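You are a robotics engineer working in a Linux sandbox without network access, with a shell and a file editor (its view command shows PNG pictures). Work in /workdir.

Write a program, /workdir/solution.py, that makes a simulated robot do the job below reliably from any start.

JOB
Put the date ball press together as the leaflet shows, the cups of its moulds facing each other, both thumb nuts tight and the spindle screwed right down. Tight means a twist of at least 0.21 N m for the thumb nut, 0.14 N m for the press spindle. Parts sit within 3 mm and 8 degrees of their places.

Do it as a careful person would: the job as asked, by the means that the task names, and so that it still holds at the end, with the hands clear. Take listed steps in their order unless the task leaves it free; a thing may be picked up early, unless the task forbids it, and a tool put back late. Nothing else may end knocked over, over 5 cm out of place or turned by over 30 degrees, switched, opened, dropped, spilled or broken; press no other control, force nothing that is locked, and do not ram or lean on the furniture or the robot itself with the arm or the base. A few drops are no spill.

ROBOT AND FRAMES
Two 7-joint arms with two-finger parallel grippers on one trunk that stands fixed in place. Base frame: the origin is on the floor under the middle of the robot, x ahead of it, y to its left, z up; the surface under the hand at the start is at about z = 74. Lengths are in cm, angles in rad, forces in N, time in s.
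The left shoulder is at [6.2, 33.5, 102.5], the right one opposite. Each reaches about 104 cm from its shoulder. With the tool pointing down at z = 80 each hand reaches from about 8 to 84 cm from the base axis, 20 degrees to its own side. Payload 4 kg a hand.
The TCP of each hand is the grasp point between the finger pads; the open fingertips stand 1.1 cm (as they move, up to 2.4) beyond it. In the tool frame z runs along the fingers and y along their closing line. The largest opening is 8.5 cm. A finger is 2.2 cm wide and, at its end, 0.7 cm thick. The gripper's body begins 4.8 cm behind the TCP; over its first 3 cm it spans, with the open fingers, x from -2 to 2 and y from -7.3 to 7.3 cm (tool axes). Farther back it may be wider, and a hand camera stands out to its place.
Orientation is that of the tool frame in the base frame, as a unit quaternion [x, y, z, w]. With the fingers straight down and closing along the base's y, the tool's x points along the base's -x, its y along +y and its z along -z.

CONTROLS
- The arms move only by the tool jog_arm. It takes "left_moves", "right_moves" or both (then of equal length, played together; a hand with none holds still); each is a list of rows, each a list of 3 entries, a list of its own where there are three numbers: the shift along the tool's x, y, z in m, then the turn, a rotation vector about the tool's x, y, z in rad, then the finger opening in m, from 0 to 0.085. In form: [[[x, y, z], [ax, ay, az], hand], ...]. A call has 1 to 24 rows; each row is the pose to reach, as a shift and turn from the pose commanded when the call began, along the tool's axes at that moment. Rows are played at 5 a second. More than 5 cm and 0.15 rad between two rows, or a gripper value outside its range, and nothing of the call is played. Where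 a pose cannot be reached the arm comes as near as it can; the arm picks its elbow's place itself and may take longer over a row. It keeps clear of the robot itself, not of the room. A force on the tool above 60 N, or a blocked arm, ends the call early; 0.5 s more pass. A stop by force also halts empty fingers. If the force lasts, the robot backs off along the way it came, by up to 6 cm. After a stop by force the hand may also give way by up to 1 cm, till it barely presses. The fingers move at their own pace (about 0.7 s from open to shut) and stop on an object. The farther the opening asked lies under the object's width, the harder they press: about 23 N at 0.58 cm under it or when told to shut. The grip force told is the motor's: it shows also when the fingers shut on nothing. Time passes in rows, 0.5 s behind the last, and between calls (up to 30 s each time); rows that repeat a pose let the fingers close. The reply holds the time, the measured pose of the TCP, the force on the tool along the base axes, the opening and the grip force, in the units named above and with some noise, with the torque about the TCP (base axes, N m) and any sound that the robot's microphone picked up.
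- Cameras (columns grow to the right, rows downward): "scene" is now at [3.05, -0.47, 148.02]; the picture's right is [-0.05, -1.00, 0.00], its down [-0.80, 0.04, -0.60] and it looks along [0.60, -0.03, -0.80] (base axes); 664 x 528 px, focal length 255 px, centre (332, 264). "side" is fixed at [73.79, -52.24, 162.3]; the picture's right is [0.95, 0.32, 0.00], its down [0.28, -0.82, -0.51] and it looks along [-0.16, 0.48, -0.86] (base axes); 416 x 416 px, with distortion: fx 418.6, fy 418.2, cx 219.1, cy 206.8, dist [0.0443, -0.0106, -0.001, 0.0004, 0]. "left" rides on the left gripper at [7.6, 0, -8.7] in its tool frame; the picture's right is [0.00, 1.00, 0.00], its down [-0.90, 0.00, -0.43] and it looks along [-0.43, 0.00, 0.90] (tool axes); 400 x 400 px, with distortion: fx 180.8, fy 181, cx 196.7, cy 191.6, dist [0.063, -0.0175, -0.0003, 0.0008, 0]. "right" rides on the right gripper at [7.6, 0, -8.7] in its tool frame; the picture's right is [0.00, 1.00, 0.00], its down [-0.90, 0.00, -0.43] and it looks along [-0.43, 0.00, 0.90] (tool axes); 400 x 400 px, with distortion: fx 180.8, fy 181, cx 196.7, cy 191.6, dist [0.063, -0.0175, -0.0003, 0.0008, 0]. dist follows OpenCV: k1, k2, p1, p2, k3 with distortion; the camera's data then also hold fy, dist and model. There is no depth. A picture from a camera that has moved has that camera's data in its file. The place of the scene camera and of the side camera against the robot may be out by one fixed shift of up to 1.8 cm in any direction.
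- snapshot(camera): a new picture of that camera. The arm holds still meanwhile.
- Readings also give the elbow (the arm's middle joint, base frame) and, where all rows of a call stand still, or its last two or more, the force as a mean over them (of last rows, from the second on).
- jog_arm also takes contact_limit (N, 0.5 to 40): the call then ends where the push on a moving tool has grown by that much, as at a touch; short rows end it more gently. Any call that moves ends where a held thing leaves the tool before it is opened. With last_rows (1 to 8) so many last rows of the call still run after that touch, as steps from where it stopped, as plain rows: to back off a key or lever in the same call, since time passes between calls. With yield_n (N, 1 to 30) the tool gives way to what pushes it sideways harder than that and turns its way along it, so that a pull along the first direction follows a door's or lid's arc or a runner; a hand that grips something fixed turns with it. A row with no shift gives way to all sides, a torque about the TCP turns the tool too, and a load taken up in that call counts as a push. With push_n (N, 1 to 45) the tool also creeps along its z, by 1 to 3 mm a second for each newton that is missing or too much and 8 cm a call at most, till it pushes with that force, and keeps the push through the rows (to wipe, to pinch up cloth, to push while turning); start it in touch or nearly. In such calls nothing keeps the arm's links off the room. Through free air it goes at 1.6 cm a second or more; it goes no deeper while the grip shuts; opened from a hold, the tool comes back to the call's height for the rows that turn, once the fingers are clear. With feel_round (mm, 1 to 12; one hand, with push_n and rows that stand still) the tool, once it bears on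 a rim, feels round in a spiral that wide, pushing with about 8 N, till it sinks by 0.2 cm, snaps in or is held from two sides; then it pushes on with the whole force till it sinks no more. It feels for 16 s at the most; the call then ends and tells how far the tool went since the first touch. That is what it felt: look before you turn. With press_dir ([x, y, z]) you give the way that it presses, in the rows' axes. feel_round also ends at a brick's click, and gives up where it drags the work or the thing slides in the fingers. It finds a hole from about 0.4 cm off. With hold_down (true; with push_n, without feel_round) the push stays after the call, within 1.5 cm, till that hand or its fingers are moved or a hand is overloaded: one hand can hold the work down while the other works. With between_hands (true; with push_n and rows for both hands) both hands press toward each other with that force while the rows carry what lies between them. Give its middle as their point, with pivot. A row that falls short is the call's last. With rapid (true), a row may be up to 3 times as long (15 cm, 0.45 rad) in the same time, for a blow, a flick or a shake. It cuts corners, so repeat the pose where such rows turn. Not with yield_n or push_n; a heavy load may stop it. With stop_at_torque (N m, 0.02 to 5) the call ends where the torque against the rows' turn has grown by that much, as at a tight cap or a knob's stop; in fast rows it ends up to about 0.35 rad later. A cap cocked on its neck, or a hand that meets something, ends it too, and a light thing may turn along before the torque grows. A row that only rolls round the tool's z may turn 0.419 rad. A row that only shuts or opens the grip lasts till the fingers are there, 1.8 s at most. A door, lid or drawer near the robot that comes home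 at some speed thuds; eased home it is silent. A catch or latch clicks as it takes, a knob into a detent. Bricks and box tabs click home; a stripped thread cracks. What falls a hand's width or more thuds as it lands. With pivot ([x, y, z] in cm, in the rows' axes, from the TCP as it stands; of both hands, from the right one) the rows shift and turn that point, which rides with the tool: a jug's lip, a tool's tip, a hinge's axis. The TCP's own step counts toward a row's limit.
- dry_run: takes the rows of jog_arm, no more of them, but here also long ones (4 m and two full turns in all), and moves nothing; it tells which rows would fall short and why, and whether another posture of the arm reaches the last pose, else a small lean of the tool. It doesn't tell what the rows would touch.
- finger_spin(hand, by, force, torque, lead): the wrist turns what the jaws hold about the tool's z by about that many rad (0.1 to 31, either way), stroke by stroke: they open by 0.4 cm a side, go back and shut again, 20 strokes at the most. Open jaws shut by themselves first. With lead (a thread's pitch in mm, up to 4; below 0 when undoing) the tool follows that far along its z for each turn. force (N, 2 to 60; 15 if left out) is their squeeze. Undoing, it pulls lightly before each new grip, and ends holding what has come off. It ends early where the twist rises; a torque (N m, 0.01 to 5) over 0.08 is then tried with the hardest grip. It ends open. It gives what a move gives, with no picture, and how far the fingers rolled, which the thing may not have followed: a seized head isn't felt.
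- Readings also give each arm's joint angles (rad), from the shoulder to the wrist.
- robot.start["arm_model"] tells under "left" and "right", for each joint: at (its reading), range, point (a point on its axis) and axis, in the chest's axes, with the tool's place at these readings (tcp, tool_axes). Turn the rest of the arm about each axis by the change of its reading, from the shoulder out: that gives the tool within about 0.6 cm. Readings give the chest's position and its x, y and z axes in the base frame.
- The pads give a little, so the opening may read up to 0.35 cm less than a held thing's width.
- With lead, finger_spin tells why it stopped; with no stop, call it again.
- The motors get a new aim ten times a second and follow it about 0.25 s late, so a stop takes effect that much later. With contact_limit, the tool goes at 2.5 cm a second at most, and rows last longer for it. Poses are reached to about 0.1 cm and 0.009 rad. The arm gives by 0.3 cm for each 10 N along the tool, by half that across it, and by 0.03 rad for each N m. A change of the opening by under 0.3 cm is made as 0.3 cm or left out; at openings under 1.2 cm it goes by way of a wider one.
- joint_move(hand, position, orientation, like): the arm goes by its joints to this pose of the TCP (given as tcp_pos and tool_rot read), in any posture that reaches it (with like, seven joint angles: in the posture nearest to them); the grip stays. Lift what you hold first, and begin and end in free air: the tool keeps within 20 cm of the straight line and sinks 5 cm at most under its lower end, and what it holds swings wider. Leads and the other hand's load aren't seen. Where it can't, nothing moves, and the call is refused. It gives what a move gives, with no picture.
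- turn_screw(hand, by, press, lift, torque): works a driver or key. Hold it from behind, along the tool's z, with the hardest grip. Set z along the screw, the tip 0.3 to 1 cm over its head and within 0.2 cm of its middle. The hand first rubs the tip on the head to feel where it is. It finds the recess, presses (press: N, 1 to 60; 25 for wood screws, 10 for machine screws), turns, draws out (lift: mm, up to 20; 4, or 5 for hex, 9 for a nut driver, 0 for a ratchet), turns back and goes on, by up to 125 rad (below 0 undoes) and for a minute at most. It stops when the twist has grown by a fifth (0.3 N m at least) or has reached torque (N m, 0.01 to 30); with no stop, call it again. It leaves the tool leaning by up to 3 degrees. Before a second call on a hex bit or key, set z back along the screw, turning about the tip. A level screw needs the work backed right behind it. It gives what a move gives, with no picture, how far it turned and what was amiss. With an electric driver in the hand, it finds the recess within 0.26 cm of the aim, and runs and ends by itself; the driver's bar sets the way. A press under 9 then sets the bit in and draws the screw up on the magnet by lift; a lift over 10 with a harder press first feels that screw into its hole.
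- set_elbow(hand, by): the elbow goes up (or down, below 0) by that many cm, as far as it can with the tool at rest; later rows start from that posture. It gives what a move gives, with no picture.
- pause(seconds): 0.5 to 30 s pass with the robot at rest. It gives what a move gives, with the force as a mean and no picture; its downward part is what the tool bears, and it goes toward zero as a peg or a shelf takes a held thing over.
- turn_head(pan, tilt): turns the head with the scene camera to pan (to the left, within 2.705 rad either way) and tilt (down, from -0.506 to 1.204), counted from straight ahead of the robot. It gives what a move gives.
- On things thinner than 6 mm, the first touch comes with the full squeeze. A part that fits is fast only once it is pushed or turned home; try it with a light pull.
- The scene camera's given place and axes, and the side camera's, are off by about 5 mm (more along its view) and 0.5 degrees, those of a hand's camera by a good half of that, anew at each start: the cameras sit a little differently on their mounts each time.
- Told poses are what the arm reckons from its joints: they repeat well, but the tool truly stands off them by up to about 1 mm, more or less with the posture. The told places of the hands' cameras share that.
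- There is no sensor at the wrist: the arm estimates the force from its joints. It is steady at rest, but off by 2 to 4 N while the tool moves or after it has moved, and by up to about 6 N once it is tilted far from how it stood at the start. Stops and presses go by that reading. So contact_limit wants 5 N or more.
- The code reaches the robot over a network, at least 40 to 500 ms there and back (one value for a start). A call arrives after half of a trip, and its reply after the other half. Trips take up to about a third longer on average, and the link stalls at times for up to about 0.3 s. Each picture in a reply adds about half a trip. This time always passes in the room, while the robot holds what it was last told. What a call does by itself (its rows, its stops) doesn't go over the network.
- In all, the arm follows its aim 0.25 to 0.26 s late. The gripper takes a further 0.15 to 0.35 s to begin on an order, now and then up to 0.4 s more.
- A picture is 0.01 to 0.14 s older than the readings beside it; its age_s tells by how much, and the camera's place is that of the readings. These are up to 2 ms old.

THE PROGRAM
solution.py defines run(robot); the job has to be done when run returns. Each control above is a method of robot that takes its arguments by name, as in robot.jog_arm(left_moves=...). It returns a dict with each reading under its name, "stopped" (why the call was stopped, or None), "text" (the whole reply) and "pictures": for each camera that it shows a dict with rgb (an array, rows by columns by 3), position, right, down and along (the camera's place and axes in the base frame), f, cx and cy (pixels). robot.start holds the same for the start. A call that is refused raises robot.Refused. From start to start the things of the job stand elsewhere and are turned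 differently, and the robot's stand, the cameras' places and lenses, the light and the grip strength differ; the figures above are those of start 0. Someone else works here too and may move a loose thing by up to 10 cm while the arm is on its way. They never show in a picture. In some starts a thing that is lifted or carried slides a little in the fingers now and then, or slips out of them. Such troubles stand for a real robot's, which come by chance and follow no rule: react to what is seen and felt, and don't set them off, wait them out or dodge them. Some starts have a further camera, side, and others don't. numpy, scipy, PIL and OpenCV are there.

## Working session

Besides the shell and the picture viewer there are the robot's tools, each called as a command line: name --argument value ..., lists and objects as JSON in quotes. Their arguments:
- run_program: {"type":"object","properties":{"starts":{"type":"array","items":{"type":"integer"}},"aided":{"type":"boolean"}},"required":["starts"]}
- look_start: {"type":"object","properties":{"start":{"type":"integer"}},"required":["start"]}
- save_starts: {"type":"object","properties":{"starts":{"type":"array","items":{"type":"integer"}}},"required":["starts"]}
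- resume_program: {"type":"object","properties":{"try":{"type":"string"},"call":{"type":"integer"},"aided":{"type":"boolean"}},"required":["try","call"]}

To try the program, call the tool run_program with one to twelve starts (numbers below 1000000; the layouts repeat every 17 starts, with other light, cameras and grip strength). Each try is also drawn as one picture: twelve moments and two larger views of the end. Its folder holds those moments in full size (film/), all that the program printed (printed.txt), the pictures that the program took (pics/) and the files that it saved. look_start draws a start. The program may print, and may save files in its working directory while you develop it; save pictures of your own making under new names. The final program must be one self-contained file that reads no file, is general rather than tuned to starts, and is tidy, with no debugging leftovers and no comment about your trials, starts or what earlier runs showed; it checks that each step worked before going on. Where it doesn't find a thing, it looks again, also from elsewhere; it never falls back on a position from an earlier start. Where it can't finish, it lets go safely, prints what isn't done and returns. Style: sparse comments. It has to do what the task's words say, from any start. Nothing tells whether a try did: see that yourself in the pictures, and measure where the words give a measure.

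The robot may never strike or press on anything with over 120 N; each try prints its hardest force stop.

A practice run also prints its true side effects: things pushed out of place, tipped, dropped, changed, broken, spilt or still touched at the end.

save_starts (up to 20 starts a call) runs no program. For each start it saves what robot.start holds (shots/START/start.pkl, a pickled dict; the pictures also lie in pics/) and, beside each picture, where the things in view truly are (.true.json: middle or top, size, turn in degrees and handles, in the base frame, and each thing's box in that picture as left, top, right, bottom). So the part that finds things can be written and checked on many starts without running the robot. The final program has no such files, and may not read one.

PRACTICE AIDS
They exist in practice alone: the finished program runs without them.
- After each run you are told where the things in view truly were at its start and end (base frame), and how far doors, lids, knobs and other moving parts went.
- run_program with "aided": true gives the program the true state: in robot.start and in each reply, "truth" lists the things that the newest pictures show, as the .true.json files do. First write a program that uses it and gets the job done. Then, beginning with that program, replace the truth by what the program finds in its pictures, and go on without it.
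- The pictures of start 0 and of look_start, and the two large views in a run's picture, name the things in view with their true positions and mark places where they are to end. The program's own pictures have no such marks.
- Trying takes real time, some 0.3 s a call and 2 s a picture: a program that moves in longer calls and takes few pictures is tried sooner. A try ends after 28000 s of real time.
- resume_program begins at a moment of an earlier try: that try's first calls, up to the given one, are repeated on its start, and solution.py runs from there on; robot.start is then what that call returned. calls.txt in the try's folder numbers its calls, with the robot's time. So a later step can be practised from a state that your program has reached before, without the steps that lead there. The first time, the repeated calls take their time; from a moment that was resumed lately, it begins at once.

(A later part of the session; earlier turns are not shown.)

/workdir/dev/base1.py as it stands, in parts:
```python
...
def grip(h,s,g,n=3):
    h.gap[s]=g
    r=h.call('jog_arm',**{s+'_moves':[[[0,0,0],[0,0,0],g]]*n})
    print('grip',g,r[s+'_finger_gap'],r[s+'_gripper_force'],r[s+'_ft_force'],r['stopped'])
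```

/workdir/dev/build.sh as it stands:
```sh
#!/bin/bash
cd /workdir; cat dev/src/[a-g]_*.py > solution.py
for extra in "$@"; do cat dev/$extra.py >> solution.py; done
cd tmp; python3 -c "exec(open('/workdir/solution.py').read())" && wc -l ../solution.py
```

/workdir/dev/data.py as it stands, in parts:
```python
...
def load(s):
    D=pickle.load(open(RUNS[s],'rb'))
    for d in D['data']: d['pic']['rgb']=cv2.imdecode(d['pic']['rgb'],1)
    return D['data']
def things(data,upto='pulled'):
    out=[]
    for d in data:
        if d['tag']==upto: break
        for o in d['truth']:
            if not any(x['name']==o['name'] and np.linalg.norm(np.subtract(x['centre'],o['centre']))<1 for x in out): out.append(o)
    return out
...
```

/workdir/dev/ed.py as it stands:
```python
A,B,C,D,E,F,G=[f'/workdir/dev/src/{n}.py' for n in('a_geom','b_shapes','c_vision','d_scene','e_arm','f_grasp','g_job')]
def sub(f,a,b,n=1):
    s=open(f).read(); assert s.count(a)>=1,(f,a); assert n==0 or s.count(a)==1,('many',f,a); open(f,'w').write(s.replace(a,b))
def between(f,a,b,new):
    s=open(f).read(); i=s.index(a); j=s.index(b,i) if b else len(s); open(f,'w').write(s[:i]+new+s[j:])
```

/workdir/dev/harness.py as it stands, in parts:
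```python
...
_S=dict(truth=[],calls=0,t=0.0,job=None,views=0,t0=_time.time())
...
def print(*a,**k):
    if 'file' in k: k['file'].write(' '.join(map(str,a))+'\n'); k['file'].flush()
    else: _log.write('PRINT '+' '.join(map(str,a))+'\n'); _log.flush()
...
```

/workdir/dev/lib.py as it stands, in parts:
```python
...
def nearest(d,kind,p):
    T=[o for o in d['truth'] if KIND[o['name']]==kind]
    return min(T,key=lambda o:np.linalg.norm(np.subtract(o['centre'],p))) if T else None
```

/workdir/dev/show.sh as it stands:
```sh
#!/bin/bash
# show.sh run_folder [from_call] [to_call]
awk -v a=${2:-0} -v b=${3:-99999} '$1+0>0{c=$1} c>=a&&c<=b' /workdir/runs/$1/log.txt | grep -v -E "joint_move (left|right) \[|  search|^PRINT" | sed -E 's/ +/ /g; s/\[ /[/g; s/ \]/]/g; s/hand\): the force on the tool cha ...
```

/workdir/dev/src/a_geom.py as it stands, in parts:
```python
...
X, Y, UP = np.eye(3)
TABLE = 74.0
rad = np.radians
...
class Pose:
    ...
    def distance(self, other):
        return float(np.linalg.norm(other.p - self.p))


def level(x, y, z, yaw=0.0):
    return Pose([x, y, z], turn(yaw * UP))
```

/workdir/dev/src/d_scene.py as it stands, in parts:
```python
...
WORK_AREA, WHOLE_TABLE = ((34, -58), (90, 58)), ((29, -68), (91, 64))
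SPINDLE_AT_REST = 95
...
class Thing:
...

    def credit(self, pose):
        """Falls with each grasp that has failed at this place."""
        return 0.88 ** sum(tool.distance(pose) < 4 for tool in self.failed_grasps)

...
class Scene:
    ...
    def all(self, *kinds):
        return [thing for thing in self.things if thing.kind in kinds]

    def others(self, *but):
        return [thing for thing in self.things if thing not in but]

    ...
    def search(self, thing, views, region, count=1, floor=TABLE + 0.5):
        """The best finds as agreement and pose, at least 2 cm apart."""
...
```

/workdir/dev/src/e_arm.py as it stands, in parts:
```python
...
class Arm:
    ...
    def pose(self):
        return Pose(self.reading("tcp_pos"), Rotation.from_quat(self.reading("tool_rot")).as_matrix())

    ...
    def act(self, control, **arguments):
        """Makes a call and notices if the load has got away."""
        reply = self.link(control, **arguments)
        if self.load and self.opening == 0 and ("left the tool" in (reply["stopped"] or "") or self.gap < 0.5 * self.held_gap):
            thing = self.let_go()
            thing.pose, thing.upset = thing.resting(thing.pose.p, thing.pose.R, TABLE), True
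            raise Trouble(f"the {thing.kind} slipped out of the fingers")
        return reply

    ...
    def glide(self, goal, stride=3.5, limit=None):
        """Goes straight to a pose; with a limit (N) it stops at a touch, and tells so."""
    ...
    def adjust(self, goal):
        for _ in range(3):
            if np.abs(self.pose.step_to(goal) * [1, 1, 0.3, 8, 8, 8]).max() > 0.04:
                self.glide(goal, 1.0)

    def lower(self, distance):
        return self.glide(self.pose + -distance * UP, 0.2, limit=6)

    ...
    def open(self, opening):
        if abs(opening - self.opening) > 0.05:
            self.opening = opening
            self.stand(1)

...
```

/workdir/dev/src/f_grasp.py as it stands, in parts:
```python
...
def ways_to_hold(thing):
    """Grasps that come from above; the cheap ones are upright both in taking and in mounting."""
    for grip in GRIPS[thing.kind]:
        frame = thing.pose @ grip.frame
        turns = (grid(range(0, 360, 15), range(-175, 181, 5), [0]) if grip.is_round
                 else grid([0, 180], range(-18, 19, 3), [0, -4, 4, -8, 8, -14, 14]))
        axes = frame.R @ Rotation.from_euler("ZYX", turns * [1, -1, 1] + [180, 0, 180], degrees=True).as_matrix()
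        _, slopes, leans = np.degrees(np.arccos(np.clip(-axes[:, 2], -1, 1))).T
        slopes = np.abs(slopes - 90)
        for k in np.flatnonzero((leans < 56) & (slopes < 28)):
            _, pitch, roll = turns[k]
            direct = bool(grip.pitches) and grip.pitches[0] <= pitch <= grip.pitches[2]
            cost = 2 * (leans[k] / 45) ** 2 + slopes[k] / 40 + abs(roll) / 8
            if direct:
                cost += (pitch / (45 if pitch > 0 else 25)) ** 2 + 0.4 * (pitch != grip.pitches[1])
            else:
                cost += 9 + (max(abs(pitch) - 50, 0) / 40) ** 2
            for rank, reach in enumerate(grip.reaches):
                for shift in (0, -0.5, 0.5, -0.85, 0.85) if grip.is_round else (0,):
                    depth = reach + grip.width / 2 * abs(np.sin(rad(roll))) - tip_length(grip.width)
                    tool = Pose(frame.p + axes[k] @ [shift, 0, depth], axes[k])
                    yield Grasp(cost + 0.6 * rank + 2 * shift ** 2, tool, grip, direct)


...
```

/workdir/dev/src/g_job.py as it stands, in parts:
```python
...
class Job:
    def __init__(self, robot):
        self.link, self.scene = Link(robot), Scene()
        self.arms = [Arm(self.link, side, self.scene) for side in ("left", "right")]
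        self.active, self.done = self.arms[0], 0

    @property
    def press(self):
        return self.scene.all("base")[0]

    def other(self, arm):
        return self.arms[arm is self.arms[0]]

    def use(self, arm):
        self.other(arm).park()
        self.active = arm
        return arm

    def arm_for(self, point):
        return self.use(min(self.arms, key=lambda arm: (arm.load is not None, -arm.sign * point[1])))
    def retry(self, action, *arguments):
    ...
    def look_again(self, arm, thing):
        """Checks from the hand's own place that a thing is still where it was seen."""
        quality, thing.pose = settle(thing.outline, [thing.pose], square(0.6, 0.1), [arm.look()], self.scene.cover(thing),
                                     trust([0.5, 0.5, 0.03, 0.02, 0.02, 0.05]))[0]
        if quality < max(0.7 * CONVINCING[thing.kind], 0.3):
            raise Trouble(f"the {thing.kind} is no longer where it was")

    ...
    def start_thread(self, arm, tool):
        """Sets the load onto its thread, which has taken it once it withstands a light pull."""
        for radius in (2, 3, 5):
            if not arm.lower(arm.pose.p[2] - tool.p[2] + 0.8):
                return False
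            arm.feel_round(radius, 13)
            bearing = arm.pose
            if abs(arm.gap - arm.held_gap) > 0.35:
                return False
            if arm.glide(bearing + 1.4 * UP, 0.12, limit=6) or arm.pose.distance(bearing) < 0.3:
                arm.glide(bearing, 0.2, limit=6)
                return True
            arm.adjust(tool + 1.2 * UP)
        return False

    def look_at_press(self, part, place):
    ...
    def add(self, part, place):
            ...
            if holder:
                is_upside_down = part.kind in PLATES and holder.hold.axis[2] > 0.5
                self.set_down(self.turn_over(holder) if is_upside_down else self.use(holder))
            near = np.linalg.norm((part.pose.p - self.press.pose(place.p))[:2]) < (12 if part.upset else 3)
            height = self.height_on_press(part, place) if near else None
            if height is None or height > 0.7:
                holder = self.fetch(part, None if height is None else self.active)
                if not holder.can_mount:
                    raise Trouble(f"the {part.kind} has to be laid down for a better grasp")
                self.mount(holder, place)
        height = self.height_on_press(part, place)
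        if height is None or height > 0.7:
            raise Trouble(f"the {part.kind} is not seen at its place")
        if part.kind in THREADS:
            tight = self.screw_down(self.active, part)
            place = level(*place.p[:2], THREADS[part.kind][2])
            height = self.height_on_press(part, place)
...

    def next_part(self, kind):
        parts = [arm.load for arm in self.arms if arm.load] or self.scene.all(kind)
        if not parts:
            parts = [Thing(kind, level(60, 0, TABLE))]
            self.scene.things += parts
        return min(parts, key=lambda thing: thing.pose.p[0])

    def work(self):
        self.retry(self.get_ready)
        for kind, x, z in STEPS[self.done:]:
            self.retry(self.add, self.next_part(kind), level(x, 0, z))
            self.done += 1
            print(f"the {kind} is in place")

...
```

```bash
cd /workdir; cat > dev/t34.py <<'EOF'
import glob,re,collections,sys
rows=collections.defaultdict(list)
for f in sorted(sum((glob.glob(f'runs/{r}_start*/log.txt') for r in sys.argv[1:]),[])):
    L=open(f).read().split('\n'); inside=False
    for i,l in enumerate(L):
        if ' ADD ' in l: kind=l.split()[3]
        if ' hold q' in l: pitch=float(re.search(r'pitch (\S+)',l).group(1)); m=re.search(r' t(\d+)/(\d+)',l); tilt=m and int(m.group(2))
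        if 'start_thread' in l: inside=True; k=0
        if inside and ' feel ' in l: k+=1
        if inside and 'threaded' in l:
            inside=False; rows[kind,int(pitch//15*15)].append('%d%s%s'%(k,'' if 'True' in l else 'F','(t%d)'%tilt if tilt and tilt>3 else ''))
for k in sorted(rows): print(k,dict(collections.Counter(rows[k])))
EOF
python3 dev/t34.py 025 026 028 030
```

```text
('nut', 0) {'1': 61, '0': 7, '2F': 2, '1(t5)': 1, '2': 3, '1(t7)': 1, '3F': 1}
('nut', 15) {'2': 1, '1': 1}
('nut', 30) {'1': 3, '1(t5)': 1}
('nut', 45) {'3F': 2}
('nut', 60) {'1': 5, '3F(t15)': 1, '2(t15)': 1}
('spindle', 0) {'0': 2, '1': 13, '2': 1, '3': 1}
('spindle', 30) {'1(t4)': 1, '2F(t8)': 1}
('spindle', 45) {'2(t5)': 1, '1': 2, '2': 1, '1(t4)': 1}
('spindle', 60) {'1': 15, '0': 2, '2': 1}
```

```bash
cd /workdir; for f in runs/02[568]_start*/log.txt runs/030_start*/log.txt; do awk -v f=${f:5:11} '/start_thread/{k=0;b=$0;n=0} / feel /{k++} {n++} /threaded/{if(k==0) print f, $1, n, $3,$4,$5,$6,$7}' $f; done | head -12; grep -A4 -m1 start_thread runs/025_start36/log.txt | cut -c1-200
```

```text
025_start36 343 4 threaded True [0. 0.05 0.01]
025_start36 393 4 threaded True [0.05 0.05 0.01]
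025_start37 347 4 threaded True [-0.01 0.03 -0.07]
025_start40 376 4 threaded True [ 0.01 0.
025_start40 438 4 threaded True [-0. -0.01 -0.02]
025_start42 297 4 threaded True [ 0.03 -0.07
025_start42 383 4 threaded True [-0.07 -0.05 -0.05]
025_start45 384 4 threaded True [-0.02 -0. 0.02]
025_start46 358 4 threaded True [ 0.01 -0.03
025_start47 411 4 threaded True [-0.08 -0.03 -0.
025_start49 419 4 threaded True [ 0.01 0.05
 284  609.0  start_thread base [48.33  0.43 80.17] err [-0.07 -0.07  0.07] t0/0 dyaw -0.5 off [ 0.02 -0.01  1.14]
 285  611.9     jog_arm right  [56.25  0.8  88.76] F [-1.1, -2.7, 0.0] gap 2.75 [] hand): the force on the tool changed by as much as was asked
 288  619.1     jog_arm right  [56.26  0.81 88.76] F [-1.2, -1.1, 0.9] gap 2.75 [] hand): the force on the tool changed by as much as was asked
 289  636.6     jog_arm right feel [56.19  0.39 88.65] F [3.2, 3.4, 5.9] gap 2.6 ['the right tool went since the first touch: [-0.06, -0.41, -0.13]'] 
 290  639.1     jog_arm right  [56.19  0.39 88.65] F [-2.9, -1.3, 0.0] gap 2.6 [] hand): the force on the tool changed by as much as was asked
```

```bash
cd /workdir; cat > dev/e7b.py <<'EOF'
import sys; sys.path.insert(0,'/workdir/dev')
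from ed import *
sub(G,"""            if arm.glide(bearing + 1.4 * UP, 0.12, limit=6) or arm.pose.distance(bearing) < 0.3:
                arm.glide(bearing, 0.2, limit=6)
                return True
            arm.adjust(tool + 1.2 * UP)
""","""            arm.glide(bearing + 1.4 * UP, 0.12, limit=6)
            if arm.pose.distance(bearing) < 0.25 or arm.glide(tool + 1.2 * UP, 0.3, limit=11):
                arm.glide(bearing, 0.2, limit=6)
                return True
            arm.adjust(tool + 1.2 * UP)
""")
EOF
python3 dev/e7b.py && echo "drop 0.6" > dev/mode.txt && dev/build.sh harness
```

```text
1905 ../solution.py
```

run_program --starts '[75,76,77,78,79,80,81,82,83,84,85,86]' --aided true

```text
start 75: the program ran to its end; ended at 1895 s after 627 calls; force stops 0; side effects: none; picture: runs/031_start75/film.png
truly, at the start (base frame, cm): press base middle [69.4, 9.0, 80.1], turned -176.0 degrees; lower mould middle [49.2, 30.2, 75.9], turned 166.0 degrees; upper mould middle [63.9, 29.4, 76.2], turned -88.0 degrees; bridge bar middle [70.9, 36.0, 76.1], turned -78.0 degrees; coil spring middle [74.7, -26.5, 75.2], turned -168.0 degrees; coil spring middle [70.3, -18.1, 76.2], turned -142.0 degrees; thumb nut middle [65.5, -13.3, 75.7], turned 95.0 degrees; thumb nut middle [66.1, -27.2, 74.9], turned -153.0 degrees; press spindle middle [54.6, -20.2, 77.5], turned 60.0 degrees; mould board middle [63.6, 29.4, 74.5], turned -88.0 degrees; peg board middle [63.8, -17.8, 75.6], turned -85.0 degrees
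truly, at the end (base frame, cm): press base middle [47.9, 2.9, 80.1], turned -160.0 degrees; lower mould middle [47.9, 2.9, 76.9], turned -160.0 degrees; upper mould middle [47.9, 3.0, 81.6], turned -160.0 degrees; bridge bar middle [47.9, 3.0, 84.9], turned -160.0 degrees; coil spring middle [40.6, 0.2, 79.2], turned -153.0 degrees; coil spring middle [55.1, 5.5, 79.2], turned -120.0 degrees; thumb nut middle [55.2, 5.6, 85.9], turned -10.0 degrees; thumb nut middle [40.5, 0.2, 85.9], turned -24.0 degrees; press spindle middle [47.9, 3.0, 86.3], turned -24.0 degrees; mould board middle [63.6, 29.4, 74.5], turned -88.0 degrees

start 76: the program ran to its end; ended at 1524 s after 507 calls; force stops 0; side effects: none; picture: runs/031_start76/film.png
truly, at the start (base frame, cm): press base middle [56.7, 10.8, 80.1], turned -56.0 degrees; lower mould middle [45.3, 44.3, 75.8], turned 15.0 degrees; upper mould middle [61.5, 40.1, 76.2], turned -101.0 degrees; bridge bar middle [72.3, 48.1, 76.1], turned -82.0 degrees; coil spring middle [63.7, -15.3, 76.2], turned -14.0 degrees; coil spring middle [72.3, -17.5, 76.2], turned 26.0 degrees; thumb nut middle [58.6, -11.1, 75.7], turned 164.0 degrees; thumb nut middle [63.1, -20.3, 75.7], turned 62.0 degrees; press spindle middle [48.4, -15.3, 77.5], turned -146.0 degrees; mould board middle [61.2, 40.1, 74.5], turned -101.0 degrees; peg board middle [59.5, -12.9, 75.6], turned -81.0 degrees; leaflet middle [88.6, 9.7, 87.3], turned -89.0 degrees
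truly, at the end (base frame, cm): press base middle [48.4, 6.7, 80.1], turned -12.0 degrees; lower mould middle [48.4, 6.6, 76.9], turned -12.0 degrees; upper mould middle [48.4, 6.6, 81.6], turned -12.0 degrees; bridge bar middle [48.4, 6.7, 84.9], turned -12.0 degrees; coil spring middle [40.8, 8.2, 79.2], turned -16.0 degrees; coil spring middle [56.0, 5.1, 79.2], turned -72.0 degrees; thumb nut middle [40.8, 8.2, 85.9], turned 134.0 degrees; thumb nut middle [56.0, 5.1, 85.9], turned 41.0 degrees; press spindle middle [48.4, 6.7, 86.3], turned 173.0 degrees; mould board middle [61.2, 40.1, 74.5], turned -101.0 degrees

start 77: the program ran to its end; ended at 1813 s after 584 calls; force stops 0; side effects: press upper was dropped, not set down; press lower was dropped, not set down; press nut0 was dropped, not set down; picture: runs/031_start77/film.png
truly, at the start (base frame, cm): press base middle [69.3, 5.2, 80.1], turned 91.0 degrees; lower mould middle [50.1, 33.3, 75.9], turned -140.0 degrees; upper mould middle [65.4, 34.6, 76.2], turned -78.0 degrees; bridge bar middle [73.4, 36.3, 76.1], turned -78.0 degrees; coil spring middle [76.3, -18.1, 76.2], turned -25.0 degrees; coil spring middle [60.6, -14.9, 76.2], turned 137.0 degrees; thumb nut middle [68.1, -15.1, 75.7], turned 74.0 degrees; thumb nut middle [65.7, -24.3, 75.7], turned -25.0 degrees; press spindle middle [54.7, -18.8, 77.4], turned 34.0 degrees; peg board middle [64.1, -17.5, 75.6], turned -89.0 degrees; mould board middle [65.1, 34.5, 74.5], turned -78.0 degrees
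truly, at the end (base frame, cm): press base middle [47.9, 9.6, 80.1], turned 167.0 degrees; lower mould middle [47.9, 9.7, 76.9], turned 167.0 degrees; upper mould middle [47.9, 9.6, 81.6], turned -13.0 degrees; bridge bar middle [47.9, 9.5, 84.9], turned -13.0 degrees; coil spring middle [55.5, 7.9, 79.2], turned -16.0 degrees; coil spring middle [40.3, 11.3, 79.2], turned 113.0 degrees; thumb nut middle [55.5, 7.9, 85.9], turned 92.0 degrees; thumb nut middle [40.3, 11.3, 85.9], turned 14.0 degrees; press spindle middle [47.9, 9.5, 86.3], turned 8.0 degrees; mould board middle [65.1, 34.5, 74.5], turned -78.0 degrees

start 78: the program ran to its end; ended at 2009 s after 686 calls; force stops 0; side effects: none; picture: runs/031_start78/film.png
truly, at the start (base frame, cm): press base middle [62.5, -0.5, 80.1], turned -99.0 degrees; lower mould middle [42.9, 28.1, 75.8], turned -17.0 degrees; upper mould middle [60.5, 29.0, 76.2], turned -94.0 degrees; bridge bar middle [74.2, 20.0, 75.5], turned 80.0 degrees; coil spring middle [44.5, -24.2, 74.9], turned -89.0 degrees; coil spring middle [66.9, -24.7, 76.2], turned 84.0 degrees; thumb nut middle [62.4, -19.4, 75.7], turned 5.0 degrees; thumb nut middle [61.3, -33.8, 74.9], turned 76.0 degrees; press spindle middle [59.3, -23.6, 77.5], turned 40.0 degrees; peg board middle [59.6, -24.2, 75.6], turned -89.0 degrees; mould board middle [60.2, 29.0, 74.5], turned -94.0 degrees
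truly, at the end (base frame, cm): press base middle [47.9, 1.4, 80.1], turned -169.0 degrees; lower mould middle [48.0, 1.5, 76.9], turned 12.0 degrees; upper mould middle [48.0, 1.4, 81.6], turned -168.0 degrees; bridge bar middle [48.0, 1.5, 84.9], turned 12.0 degrees; coil spring middle [55.5, 2.9, 79.2], turned -75.0 degrees; coil spring middle [40.4, -0.1, 79.2], turned 72.0 degrees; thumb nut middle [40.3, -0.1, 85.9], turned -1.0 degrees; thumb nut middle [55.6, 3.0, 85.9], turned 58.0 degrees; press spindle middle [48.0, 1.5, 86.3], turned -45.0 degrees; mould board middle [60.2, 29.0, 74.5], turned -94.0 degrees; peg board middle [59.6, -24.2, 75.6], turned -89.0 degrees

start 79: the program ran to its end; ended at 2655 s after 893 calls; force stops 0; side effects: press screw is still touched; press nut0 was dropped, not set down; press screw was dropped, not set down; press bridge was dropped, not set down; picture: runs/031_start79/film.png
truly, at the start (base frame, cm): press base middle [63.1, 2.3, 80.1], turned -151.0 degrees; lower mould middle [44.2, 28.9, 75.6], turned 93.0 degrees; upper mould middle [60.2, 28.6, 76.2], turned -82.0 degrees; bridge bar middle [72.1, 29.4, 76.1], turned -115.0 degrees; coil spring middle [73.3, -24.9, 75.2], turned -128.0 degrees; coil spring middle [68.5, -34.8, 74.9], turned 171.0 degrees; thumb nut middle [64.7, -17.5, 75.7], turned 180.0 degrees; thumb nut middle [63.5, -26.0, 75.7], turned 56.0 degrees; press spindle middle [46.2, -20.8, 77.5], turned 82.0 degrees; mould board middle [59.9, 28.6, 74.5], turned -82.0 degrees; peg board middle [60.0, -22.4, 75.6], turned -99.0 degrees
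truly, at the end (base frame, cm): press base middle [47.0, 1.2, 80.1], turned -174.0 degrees; lower mould middle [47.1, 1.2, 76.9], turned 6.0 degrees; upper mould middle [46.9, 1.2, 81.6], turned 6.0 degrees; bridge bar middle [46.9, 1.2, 84.9], turned -175.0 degrees; coil spring middle [39.3, 0.4, 79.2], turned -115.0 degrees; coil spring middle [54.8, 2.0, 79.2], turned 157.0 degrees; thumb nut middle [39.2, 0.4, 85.9], turned -167.0 degrees; thumb nut middle [54.8, 1.9, 85.9], turned 31.0 degrees; press spindle middle [17.5, -2.4, 75.9], turned -169.0 degrees; mould board middle [59.9, 28.6, 74.5], turned -82.0 degrees; peg board middle [60.0, -22.4, 75.6], turned -99.0 degrees

start 80: the program ran to its end; ended at 1896 s after 624 calls; force stops 0; side effects: press upper was dropped, not set down; press nut0 was dropped, not set down; press lower was dropped, not set down; picture: runs/031_start80/film.png
truly, at the start (base frame, cm): press base middle [63.7, -5.4, 80.1], turned 4.0 degrees; lower mould middle [48.0, 26.9, 75.7], turned 82.0 degrees; upper mould middle [63.1, 21.4, 76.2], turned -110.0 degrees; bridge bar middle [75.0, 27.2, 76.1], turned 77.0 degrees; coil spring middle [73.4, -31.6, 76.2], turned 19.0 degrees; coil spring middle [77.4, -37.2, 74.9], turned -101.0 degrees; thumb nut middle [65.5, -26.4, 75.7], turned 78.0 degrees; thumb nut middle [65.6, -38.5, 75.7], turned 91.0 degrees; press spindle middle [53.4, -29.9, 77.5], turned 23.0 degrees; peg board middle [64.0, -30.7, 75.6], turned -102.0 degrees; mould board middle [62.8, 21.5, 74.5], turned -110.0 degrees
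truly, at the end (base frame, cm): press base middle [47.7, -2.2, 80.1], turned -15.0 degrees; lower mould middle [47.8, -2.1, 76.9], turned 165.0 degrees; upper mould middle [47.7, -2.1, 81.6], turned 165.0 degrees; bridge bar middle [47.8, -2.2, 84.9], turned 166.0 degrees; coil spring middle [40.2, -0.1, 79.2], turned 20.0 degrees; coil spring middle [55.3, -4.1, 79.2], turned 160.0 degrees; thumb nut middle [40.2, -0.2, 85.9], turned 66.0 degrees; thumb nut middle [55.3, -4.1, 85.9], turned 70.0 degrees; press spindle middle [47.8, -2.2, 86.3], turned -27.0 degrees; peg board middle [64.0, -30.7, 75.6], turned -102.0 degrees; mould board middle [62.8, 21.5, 74.5], turned -110.0 degrees

start 81: the program ran to its end; ended at 1660 s after 569 calls; force stops 0; side effects: press lower was dropped, not set down; press nut0 was dropped, not set down; press upper was dropped, not set down; picture: runs/031_start81/film.png
truly, at the start (base frame, cm): press base middle [67.3, -14.0, 80.1], turned -20.0 degrees; lower mould middle [52.6, 23.9, 75.1], turned 94.0 degrees; upper mould middle [72.6, 18.0, 76.2], turned 85.0 degrees; bridge bar middle [78.5, 20.1, 76.1], turned -93.0 degrees; coil spring middle [83.4, -34.9, 75.2], turned -11.0 degrees; coil spring middle [71.0, -33.6, 76.2], turned 82.0 degrees; thumb nut middle [70.0, -29.5, 75.7], turned 90.0 degrees; thumb nut middle [70.0, -38.5, 75.7], turned 90.0 degrees; press spindle middle [57.9, -32.1, 77.5], turned 142.0 degrees; peg board middle [69.5, -34.0, 75.6], turned -90.0 degrees; mould board middle [70.0, 20.6, 74.5], turned -94.0 degrees
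truly, at the end (base frame, cm): press base middle [47.4, -3.9, 80.1], turned -27.0 degrees; lower mould middle [47.4, -3.8, 76.9], turned 153.0 degrees; upper mould middle [47.4, -3.9, 81.6], turned -27.0 degrees; bridge bar middle [47.5, -3.9, 84.9], turned -27.0 degrees; coil spring middle [54.4, -7.5, 79.2], turned -12.0 degrees; coil spring middle [40.5, -0.3, 79.2], turned -164.0 degrees; thumb nut middle [40.4, -0.4, 85.9], turned 139.0 degrees; thumb nut middle [54.4, -7.5, 85.9], turned 72.0 degrees; press spindle middle [47.5, -3.9, 86.3], turned -131.0 degrees; peg board middle [69.5, -34.0, 75.6], turned -90.0 degrees

start 82: the program ran to its end; ended at 1831 s after 631 calls; force stops 0; side effects: press lower was dropped, not set down; press upper was dropped, not set down; press nut0 was dropped, not set down; picture: runs/031_start82/film.png
truly, at the start (base frame, cm): press base middle [60.6, -3.8, 80.1], turned 177.0 degrees; lower mould middle [50.3, 22.1, 76.1], turned -93.0 degrees; upper mould middle [57.0, 19.9, 76.2], turned -97.0 degrees; bridge bar middle [70.0, 19.5, 76.1], turned -53.0 degrees; coil spring middle [44.3, -23.9, 74.9], turned -89.0 degrees; coil spring middle [68.8, -29.0, 76.2], turned 23.0 degrees; thumb nut middle [61.8, -19.6, 75.2], turned -57.0 degrees; thumb nut middle [62.1, -34.5, 75.7], turned 23.0 degrees; press spindle middle [52.0, -29.0, 78.3], turned 90.0 degrees; peg board middle [59.5, -29.0, 75.6], turned -90.0 degrees; mould board middle [58.8, 21.6, 74.5], turned -93.0 degrees
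truly, at the end (base frame, cm): press base middle [48.1, -1.9, 80.1], turned 169.0 degrees; lower mould middle [48.1, -1.9, 76.9], turned 169.0 degrees; upper mould middle [48.2, -2.0, 81.6], turned -11.0 degrees; bridge bar middle [48.1, -2.0, 84.9], turned -11.0 degrees; coil spring middle [40.5, -0.5, 79.2], turned -88.0 degrees; coil spring middle [55.7, -3.4, 79.2], turned 38.0 degrees; thumb nut middle [40.5, -0.4, 85.9], turned 157.0 degrees; thumb nut middle [55.8, -3.5, 85.9], turned 13.0 degrees; press spindle middle [48.1, -2.0, 86.3], turned 99.0 degrees; peg board middle [59.5, -29.0, 75.6], turned -90.0 degrees; mould board middle [58.8, 21.6, 74.5], turned -93.0 degrees

start 83: the program ran to its end; ended at 1785 s after 550 calls; force stops 0; side effects: press lower was dropped, not set down; press nut0 was dropped, not set down; press bridge was dropped, not set down; picture: runs/031_start83/film.png
truly, at the start (base frame, cm): press base middle [63.9, 6.1, 80.1], turned 176.0 degrees; lower mould middle [46.0, 31.3, 76.0], turned 151.0 degrees; upper mould middle [59.7, 29.8, 76.2], turned -99.0 degrees; bridge bar middle [67.8, 28.4, 76.1], turned -99.0 degrees; coil spring middle [69.8, -22.8, 76.2], turned -77.0 degrees; coil spring middle [75.0, -19.1, 74.9], turned -91.0 degrees; thumb nut middle [63.4, -20.1, 75.7], turned -84.0 degrees; thumb nut middle [61.6, -33.0, 74.9], turned 37.0 degrees; press spindle middle [51.9, -22.6, 78.3], turned 85.0 degrees; mould board middle [59.4, 29.8, 74.5], turned -99.0 degrees; peg board middle [59.4, -23.2, 75.6], turned -95.0 degrees
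truly, at the end (base frame, cm): press base middle [47.7, 2.7, 80.1], turned -162.0 degrees; lower mould middle [47.7, 2.8, 76.9], turned -162.0 degrees; upper mould middle [47.8, 2.7, 81.6], turned -162.0 degrees; bridge bar middle [47.8, 2.7, 84.9], turned -162.0 degrees; coil spring middle [55.2, 5.2, 79.2], turned -80.0 degrees; coil spring middle [40.2, 0.4, 79.2], turned 16.0 degrees; thumb nut middle [40.3, 0.4, 85.9], turned -92.0 degrees; thumb nut middle [55.1, 5.1, 85.9], turned 16.0 degrees; press spindle middle [47.8, 2.7, 86.3], turned 69.0 degrees; mould board middle [59.4, 29.8, 74.5], turned -99.0 degrees; peg board middle [59.4, -23.2, 75.6], turned -95.0 degrees

start 84: the program ran to its end; ended at 1700 s after 571 calls; force stops 0; side effects: none; picture: runs/031_start84/film.png
truly, at the start (base frame, cm): press base middle [64.7, -4.4, 80.1], turned 72.0 degrees; lower mould middle [50.5, 21.4, 75.9], turned 73.0 degrees; upper mould middle [64.4, 22.2, 76.2], turned -90.0 degrees; bridge bar middle [78.0, 22.7, 75.8], turned -97.0 degrees; coil spring middle [74.5, -40.3, 74.9], turned -177.0 degrees; coil spring middle [76.7, -21.1, 76.2], turned -65.0 degrees; thumb nut middle [66.1, -26.4, 75.7], turned 32.0 degrees; thumb nut middle [68.5, -38.7, 75.3], turned -8.0 degrees; press spindle middle [57.1, -28.4, 78.3], turned 88.0 degrees; mould board middle [64.1, 22.2, 74.5], turned -90.0 degrees; peg board middle [64.6, -28.6, 75.6], turned -92.0 degrees
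truly, at the end (base frame, cm): press base middle [48.7, -1.6, 80.1], turned 0.0 degrees; lower mould middle [48.7, -1.7, 76.9], turned 0.0 degrees; upper mould middle [48.8, -1.6, 81.6], turned 0.0 degrees; bridge bar middle [48.8, -1.7, 84.9], turned 180.0 degrees; coil spring middle [56.6, -1.6, 79.2], turned 147.0 degrees; coil spring middle [40.9, -1.7, 79.2], turned -76.0 degrees; thumb nut middle [56.5, -1.6, 85.9], turned 36.0 degrees; thumb nut middle [40.9, -1.6, 85.9], turned 123.0 degrees; press spindle middle [48.8, -1.7, 86.3], turned 88.0 degrees; peg board middle [64.6, -28.6, 75.6], turned -92.0 degrees; mould board middle [64.1, 22.1, 74.5], turned -90.0 degrees

start 85: the program ran to its end; ended at 1861 s after 611 calls; force stops 0; side effects: press bridge was dropped, not set down; press nut1 was dropped, not set down; press upper was dropped, not set down; picture: runs/031_start85/film.png
truly, at the start (base frame, cm): press base middle [61.5, -7.7, 80.1], turned 156.0 degrees; lower mould middle [48.8, 25.6, 75.8], turned -47.0 degrees; upper mould middle [66.0, 25.4, 76.2], turned -92.0 degrees; bridge bar middle [74.2, 31.4, 76.1], turned -106.0 degrees; coil spring middle [57.8, -24.3, 76.2], turned -5.0 degrees; coil spring middle [71.7, -38.3, 76.2], turned -29.0 degrees; thumb nut middle [72.1, -23.5, 75.7], turned -24.0 degrees; thumb nut middle [67.3, -34.9, 75.7], turned 83.0 degrees; press spindle middle [60.0, -29.3, 78.3], turned 83.0 degrees; mould board middle [65.7, 25.4, 74.5], turned -92.0 degrees; peg board middle [67.4, -30.3, 75.6], turned -97.0 degrees
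truly, at the end (base frame, cm): press base middle [47.6, -3.1, 80.1], turned 162.0 degrees; lower mould middle [47.5, -3.1, 76.9], turned -18.0 degrees; upper mould middle [47.5, -3.1, 81.6], turned -18.0 degrees; bridge bar middle [47.5, -3.1, 84.9], turned 162.0 degrees; coil spring middle [40.2, -0.6, 79.2], turned 17.0 degrees; coil spring middle [55.0, -5.5, 79.2], turned -33.0 degrees; thumb nut middle [55.0, -5.5, 85.9], turned -43.0 degrees; thumb nut middle [40.2, -0.7, 85.9], turned -79.0 degrees; press spindle middle [47.5, -3.1, 86.3], turned 56.0 degrees; peg board middle [67.4, -30.3, 75.6], turned -97.0 degrees; mould board middle [65.7, 25.4, 74.5], turned -92.0 degrees

start 86: the program ran to its end; ended at 1516 s after 640 calls; force stops 0; side effects: press nut1 was dropped, not set down; press lower was dropped, not set down; press nut0 was dropped, not set down; picture: runs/031_start86/film.png
truly, at the start (base frame, cm): press base middle [67.8, 4.9, 80.1], turned -177.0 degrees; lower mould middle [47.9, 33.8, 75.9], turned 180.0 degrees; upper mould middle [63.3, 33.4, 76.2], turned 79.0 degrees; bridge bar middle [76.7, 36.2, 75.9], turned -126.0 degrees; coil spring middle [73.5, -24.5, 76.2], turned 29.0 degrees; coil spring middle [78.7, -19.9, 74.9], turned 88.0 degrees; thumb nut middle [67.3, -14.5, 75.7], turned 63.0 degrees; thumb nut middle [62.7, -19.4, 75.7], turned -114.0 degrees; press spindle middle [54.0, -15.1, 77.5], turned 140.0 degrees; peg board middle [63.9, -17.9, 75.6], turned -92.0 degrees; mould board middle [62.5, 31.5, 74.5], turned -93.0 degrees
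truly, at the end (base frame, cm): press base middle [48.2, 2.9, 80.1], turned -174.0 degrees; lower mould middle [48.3, 3.0, 76.9], turned -174.0 degrees; upper mould middle [48.2, 2.8, 81.6], turned 6.0 degrees; bridge bar middle [48.2, 2.8, 84.9], turned -174.0 degrees; coil spring middle [55.9, 3.8, 79.2], turned 54.0 degrees; coil spring middle [40.5, 2.1, 79.2], turned -115.0 degrees; thumb nut middle [12.8, -11.9, 5.6], turned -150.0 degrees; thumb nut middle [56.0, 3.7, 85.9], turned -161.0 degrees; press spindle middle [54.0, -15.2, 77.5], turned 140.0 degrees; mould board middle [62.5, 31.5, 74.5], turned -93.0 degrees
```

```bash
cd /workdir; cat dev/mode.txt; for r in runs/031_start*; do echo "$(basename $r) drops $(grep -c DROP $r/log.txt) troubles: $(grep TROUBLE $r/log.txt | grep -v -E 'on purpose|reach:' | sed -E 's/.*TROUBLE (the )?//; s/\(q.*//; s/ has to be laid down for a better grasp/ relay/; s/ out of the fingers//; s/ is no longer where it was/ moved/' | cut -c1-48 | tr '\n' ';' | cut -c1-420)"; done
```

```text
drop 0.6
031_start75 drops 5 troubles: nut slipped ;nut did not go on ;nut slipped ;nut relay ;nut relay ;
031_start76 drops 2 troubles: upper mould moved ;upper mould slipped ;
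031_start77 drops 4 troubles: lower mould slipped ;bar slipped ;
031_start78 drops 4 troubles: lower mould relay ;lower mould slipped ;bar relay ;bar slipped ;bar is not seen at its place ;bar relay ;
031_start79 drops 3 troubles: bar relay ;nut slipped ;fingers met something on their way to the nut ;nut relay ;nut slipped ;nut slipped ;nut relay ;spindle is not seen at its place ;fingers had no room to take the spindle ;spindle moved ;fingers had no room to take the spindle ;fingers had no room to take the spindle ;fingers had no room to take the spindle ;fingers had no room to take the spindle ;fingers had no room to take the spindle ;finger
031_start80 drops 5 troubles: bar relay ;bar relay ;
031_start81 drops 4 troubles: upper mould relay ;
031_start82 drops 3 troubles: lower mould relay ;bar slipped ;nut relay ;
031_start83 drops 5 troubles: fingers closed to 0.0 cm on the nut ;
031_start84 drops 4 troubles: bar relay ;fingers had no room to take the bar ;bar relay ;
031_start85 drops 5 troubles: fingers had no room to take the upper mould ;bar relay ;nut did not go on ;
031_start86 drops 7 troubles: lower mould relay ;lower mould moved ;nut relay ;
```

```bash
cd /workdir; c=$(grep -m1 -n "ADD spindle" runs/031_start79/log.txt | awk '{print $2}'); W=140 dev/show.sh 031_start79 $c | sed -E 's/the (left|right) tool went since the first touch//' | grep -v -E "press q|way_in| mount$|ADD" | head -50; echo; grep -A12 DROP runs/031_start86/log.txt | tail -14 | sed -E 's/ +/ /g' | cut -c1-140
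```

```text
 586 1742.5 height -0.07 q0.82 nut [39.28 0.42 85.84] err [0.08 0.02 -0.06] t1/0
 591 1752.4 examine right spindle [46.12 -20.84 77.57] err [-0.08 -0.04 0.07] t95/95
 591 1752.4 grasp right cost 3.44 direct w 4.55 open 6.2 lean 25 yaw 193 room [1.03 3.]
 594 1760.6 again q0.44 spindle [46.2 -20.83 77.57] err [0. -0.03 0.07] t95/95
 600 1772.6 took gap 4.55 force 40.8 [-0.03 0. 1.07] pitch 70.1
 603 1779.4 SOUND heard: thud
 604 1780.6 DROP spindle [48.73 -20.3 95.23]
 604 1780.6 TROUBLE dropped on purpose (q0.44)
 609 1790.0 examine right spindle [43.77 -21.21 76.41] err [1.07 0.59 0.81] t78/71
 609 1790.0 grasp right cost 2.43 direct w 4.55 open 6.2 lean 28 yaw 182 room [0.76 3.]
 613 1800.1 again q0.39 spindle [43.4 -21.3 76.39] err [0.7 0.5 0.79] t78/71
 617 1809.5 took gap 4.6 force 40.3 [-0. 0. 1.1] pitch 50.1
 620 1814.8 hold q0.54 [0.2 0. 1.48] pitch 50.1 spindle [43.4 -21.3 94.47] err [0.7 0.5 0.47] t78/71
 622 1821.7 hold q0.47 [0.17 0. 1.43] pitch 50.1 spindle [47.26 -2.81 91.92] err [-0.34 0.49 0.82] t0/15
 624 1823.9 hold q0.46 [0.15 0. 1.38] pitch 50.1 spindle [46.53 5.04 91.96] err [-0.37 0.54 0.76] t0/15
 626 1825.9 hold q0.47 [0.14 0. 1.37] pitch 50.1 spindle [46.93 1.06 90.48] err [-0.37 0.46 0.78] t0/15
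 626 1825.9 start_thread base [46.95 1.08 80.14] err [-0.05 -0.12 0.04] t0/0 dyaw -0.8 off [-0. -0.02 3.19]
 627 1828.3 jog_arm right [45.77 0.96 93.47] F [-2.1, -2.4, 0.9] gap 4.6 [] touch
 628 1832.5 jog_arm right feel [45.63 0.74 92.56] F [-1.5, -1.9, 0.9] gap 4.6 [': [-0.13, -0.27, -0
 630 1838.5 jog_arm right [45.87 0.65 92.61] F [0.2, -3.5, 1.1] gap 4.6 [] touch
 631 1840.0 threaded True [-0.26 -0.23 1.87]
 638 1851.4 height None q0.02 spindle [46.77 0.73 89.19] err [29.27 3.33 13.29] t2/97
 638 1851.4 TROUBLE the spindle is not seen at its place (q0.02)
 642 1856.0 height None q0.02 spindle [46.77 0.73 89.19] err [29.27 3.33 13.29] t2/97
 651 1873.7 examine None spindle [46.77 0.73 89.19] err [29.27 3.33 13.29] t2/97
 655 1881.2 examine left base [47.02 1.11 80.16] err [0.02 -0.09 0.06] t0/0 dyaw -0.8
 669 1939.2 examine None spindle [58.6 4.36 76.48] err [41.1 6.86 0.58] t95/97
 677 1952.8 examine None spindle [60.37 3.41 75.33] err [42.87 6.01 -0.57] t65/97
 681 1960.3 examine None spindle [57.05 5.46 78.37] err [39.55 7.96 2.47] t95/97
 685 1966.6 examine left spindle [54.13 4.14 76.91] err [36.63 6.64 1.01] t87/97
 685 1966.6 no grasp left
 685 1966.6 no grasp right
 685 1966.6 TROUBLE the fingers had no room to take the spindle (q0.09)
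 689 2002.3 height None q0.01 spindle [54.13 4.14 76.91] err [36.63 6.64 1.01] t87/97
 693 2008.5 examine left spindle [54.79 4.09 77.97] err [37.29 6.59 2.07] t87/97
 693 2008.5 grasp left cost 3.73 direct w 4.55 open 6.2 lean 23 yaw 182 room [2.27 0.31]
 699 2027.8 TROUBLE the spindle is no longer where it was (q0.19)
 707 2041.6 height None q0.02 spindle [54.31 4.38 77.95] err [36.81 6.88 2.05] t86/97
 715 2055.3 examine None spindle [54.31 4.38 77.95] err [36.81 6.88 2.05] t86/97
 719 2062.9 examine left base [47.04 1.14 80.17] err [0.04 -0.06 0.07] t0/0 dyaw -0.8
 737 2127.2 examine None spindle [72.39 20.56 76.58] err [54.89 23.06 0.68] t95/97
 745 2141.6 examine None spindle [72.25 18.45 75.63] err [54.75 20.95 -0.27] t77/97
 753 2155.8 examine None spindle [69.56 15.13 76.59] err [52.06 17.63 0.69] t76/97
 761 2170.4 examine None spindle [74.05 7.66 75.63] err [56.55 10.16 -0.27] t90/97
 765 2177.4 examine left spindle [54.91 4.13 76.57] err [37.41 6.63 0.67] t95/97
 765 2177.4 no grasp left
 765 2177.4 no grasp right
 772 2223.4 TROUBLE the fingers had no room to take the spindle (q0.05)
 778 2231.6 height None q0.01 spindle [54.91 4.13 76.57] err [37.41 6.63 0.67] t95/97
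 782 2237.9 examine left spindle [54.71 4.22 76.94] err [37.21 6.72 1.04] t102/97

--
 562 1294.2 DROP nut [40.12 1.71 89.62]
 562 1294.2 TROUBLE dropped on purpose (q0.69)
PRINT trying again: dropped on purpose
 562 1294.2 ADD nut [-7.8 0. 12.95] cpu 114 real 1405
 567 1299.1 press q0.71 base [48.15 2.76 80.15] err [-0.05 -0.14 0.05] t0/0 dyaw 0.2
 567 1299.1 height None q0.00 nut [40.12 1.71 74.75] err [-15.88 -1.99 -11.15] t0/0
 572 1308.5 search [('0.00', 'nut [50.33 -9.2 74.75] err [ -5.67 -12.9 -11.15] t0/0')]
 572 1308.5 examine None nut [40.12 1.71 74.75] err [-15.88 -1.99 -11.15] t0/0
 576 1315.3 search [('0.53', 'base [48.24 2.9 80.18] err [ 0.04 -0. 0.08] t0/0 dyaw 0.1')]
 576 1315.3 examine left base [48.24 2.89 80.18] err [ 0.04 -0.01 0.08] t0/0 dyaw 0.2
 578 1334.0 joint_move left [46.49 4.84 98.06]
 582 1352.4 joint_move left [38.79 -5.25 98.06]
 586 1356.9 search [('0.00', 'nut [24.02 -3.53 74.75] err [-31.98 -7.23 -11.15] t0/0')]
```

```bash
cd /workdir; for f in runs/02[568]_start*/log.txt runs/03[01]_start*/log.txt; do grep -E " again q.*spindle" $f | head -3 | sed -E "s/ +/ /g; s/\[ /[/g; s/ \]/]/g; s/^ ?[0-9]+ [0-9.]+ again/${f:5:11}/; s/spindle \[[^]]*\]//" ; done | grep -v -E "t0/0|t95/9[4-6]" | head -40; echo; for f in runs/02[568]_start*/log.txt runs/03[01]_start*/log.txt; do grep -E " again q.*spindle" $f; done | grep -E "t95/9[4-6]" | sed -E 's/.*again q([0-9.]+).*err \[ *([^]]*)\].*/\1 \2/' | awk '{e=sqrt($2^2+$3^2+$4^2); s+=e; if(e>m)m=e; n++; q+=$1; if(!l||$1<l)l=$1} END{print n,"lying: mean err",s/n,"max",m,"mean q",q/n,"min q",l}'
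```

```text
025_start37 q0.58  err [-0.02 0.05 0.09] t96/95
025_start44 q0.45  err [0.22 -0.08 -0.08] t93/95
025_start45 q0.56  err [0.24 -0.04 0.08] t96/95
026_start34 q0.53  err [0.02 -0.35 -0.05] t94/95
026_start35 q0.57  err [-0.01 -0.3 0.02] t96/95
026_start35 q0.52  err [0.05 -0.01 0.1] t96/95
026_start42 q0.66  err [0.09 -0.13 0.04] t63/65
026_start43 q0.32  err [-0.08 0.09 0.01] t94/95
026_start43 q0.70  err [-0.25 0.35 -0.15] t72/71
026_start46 q0.71  err [0.19 -0.23 -0.] t96/95
026_start46 q0.53  err [0.21 -0.05 0.29] t64/60
026_start46 q0.74  err [0.33 -0.04 -0.01] t179/180
028_start51 q0.69  err [-0.14 0.06 -0.01] t1/0
028_start53 q0.74  err [0.15 0.09 -0.01] t1/0
030_start63 q0.74  err [0.14 -0.41 -0.25] t96/95
030_start69 q0.53  err [0.14 -0.22 0.03] t96/95
030_start71 q0.59  err [-0.19 -0.02 0.06] t96/95
030_start74 q0.45  err [-0.15 -0.03 0.01] t96/95
031_start75 q0.60  err [0.28 0.01 -0.] t96/95
031_start78 q0.46  err [-0.03 0.1 0.] t96/95
031_start79 q0.39  err [0.7 0.5 0.79] t78/71
031_start80 q0.62  err [-0.14 -0.12 -0.17] t71/71
031_start82 q0.54  err [0.04 0.09 -0.01] t1/0

20 lying: mean err 0.196384 max 0.455851 mean q 0.5355 min q 0.32
```

```bash
cd /workdir; cat > dev/e8b.py <<'EOF'
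import sys; sys.path.insert(0,'/workdir/dev')
from ed import *
sub(G,"""        for radius in (2, 3, 5):
            if not arm.lower(""","""        above = arm.pose
        for radius in (2, 3, 5):
            if not arm.lower(""")
sub(G,"""arm.glide(tool + 1.2 * UP, 0.3, limit=11):
                arm.glide(bearing, 0.2, limit=6)
                return True
            arm.adjust(tool + 1.2 * UP)
""","""arm.glide(above, 0.3, limit=11):
                arm.glide(bearing, 0.2, limit=6)
                return True
            arm.adjust(above)
""")
sub(D,"""    def credit(self, pose):""","""    @property
    def is_propped(self):
        \"\"\"A spindle that leans on something is not seen well enough to be mounted straight away.\"\"\"
        return self.kind == "spindle" and min(self.pose.tilt, abs(self.pose.tilt - rad(SPINDLE_AT_REST))) > rad(8)

    def credit(self, pose):""")
sub(F,"""grip.pitches[0] <= pitch <= grip.pitches[2]
""","""grip.pitches[0] <= pitch <= grip.pitches[2] and not thing.is_propped
""")
sub(D,"""    def others(self, *but):""","""    def nearest(self, kind):
        \"\"\"The nearest thing of a kind; for one not seen yet, the search begins in the middle of the work area.\"\"\"
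        if not self.all(kind):
            self.things.append(Thing(kind, level(*np.mean(WORK_AREA, axis=0), TABLE)))
        return min(self.all(kind), key=lambda thing: thing.pose.p[0])

    def others(self, *but):""")
sub(G,"""        return self.scene.all("base")[0]
""","""        return self.scene.nearest("base")
""")
between(G,"    def next_part(self, kind):","    def work(self):","")
sub(G,"self.retry(self.add, self.next_part(kind), level(x, 0, z))","self.retry(self.add, self.scene.nearest(kind), level(x, 0, z))")
EOF
python3 dev/e8b.py && : > dev/mode.txt && cat >> dev/harness.py <<'EOF'
_nearest=Scene.nearest
Scene.nearest=lambda sc,kind:next((a.load for a in _S['job'].arms if a.load and a.load.kind==kind),None) or _nearest(sc,kind)
EOF
dev/build.sh harness
```

```text
1912 ../solution.py
```

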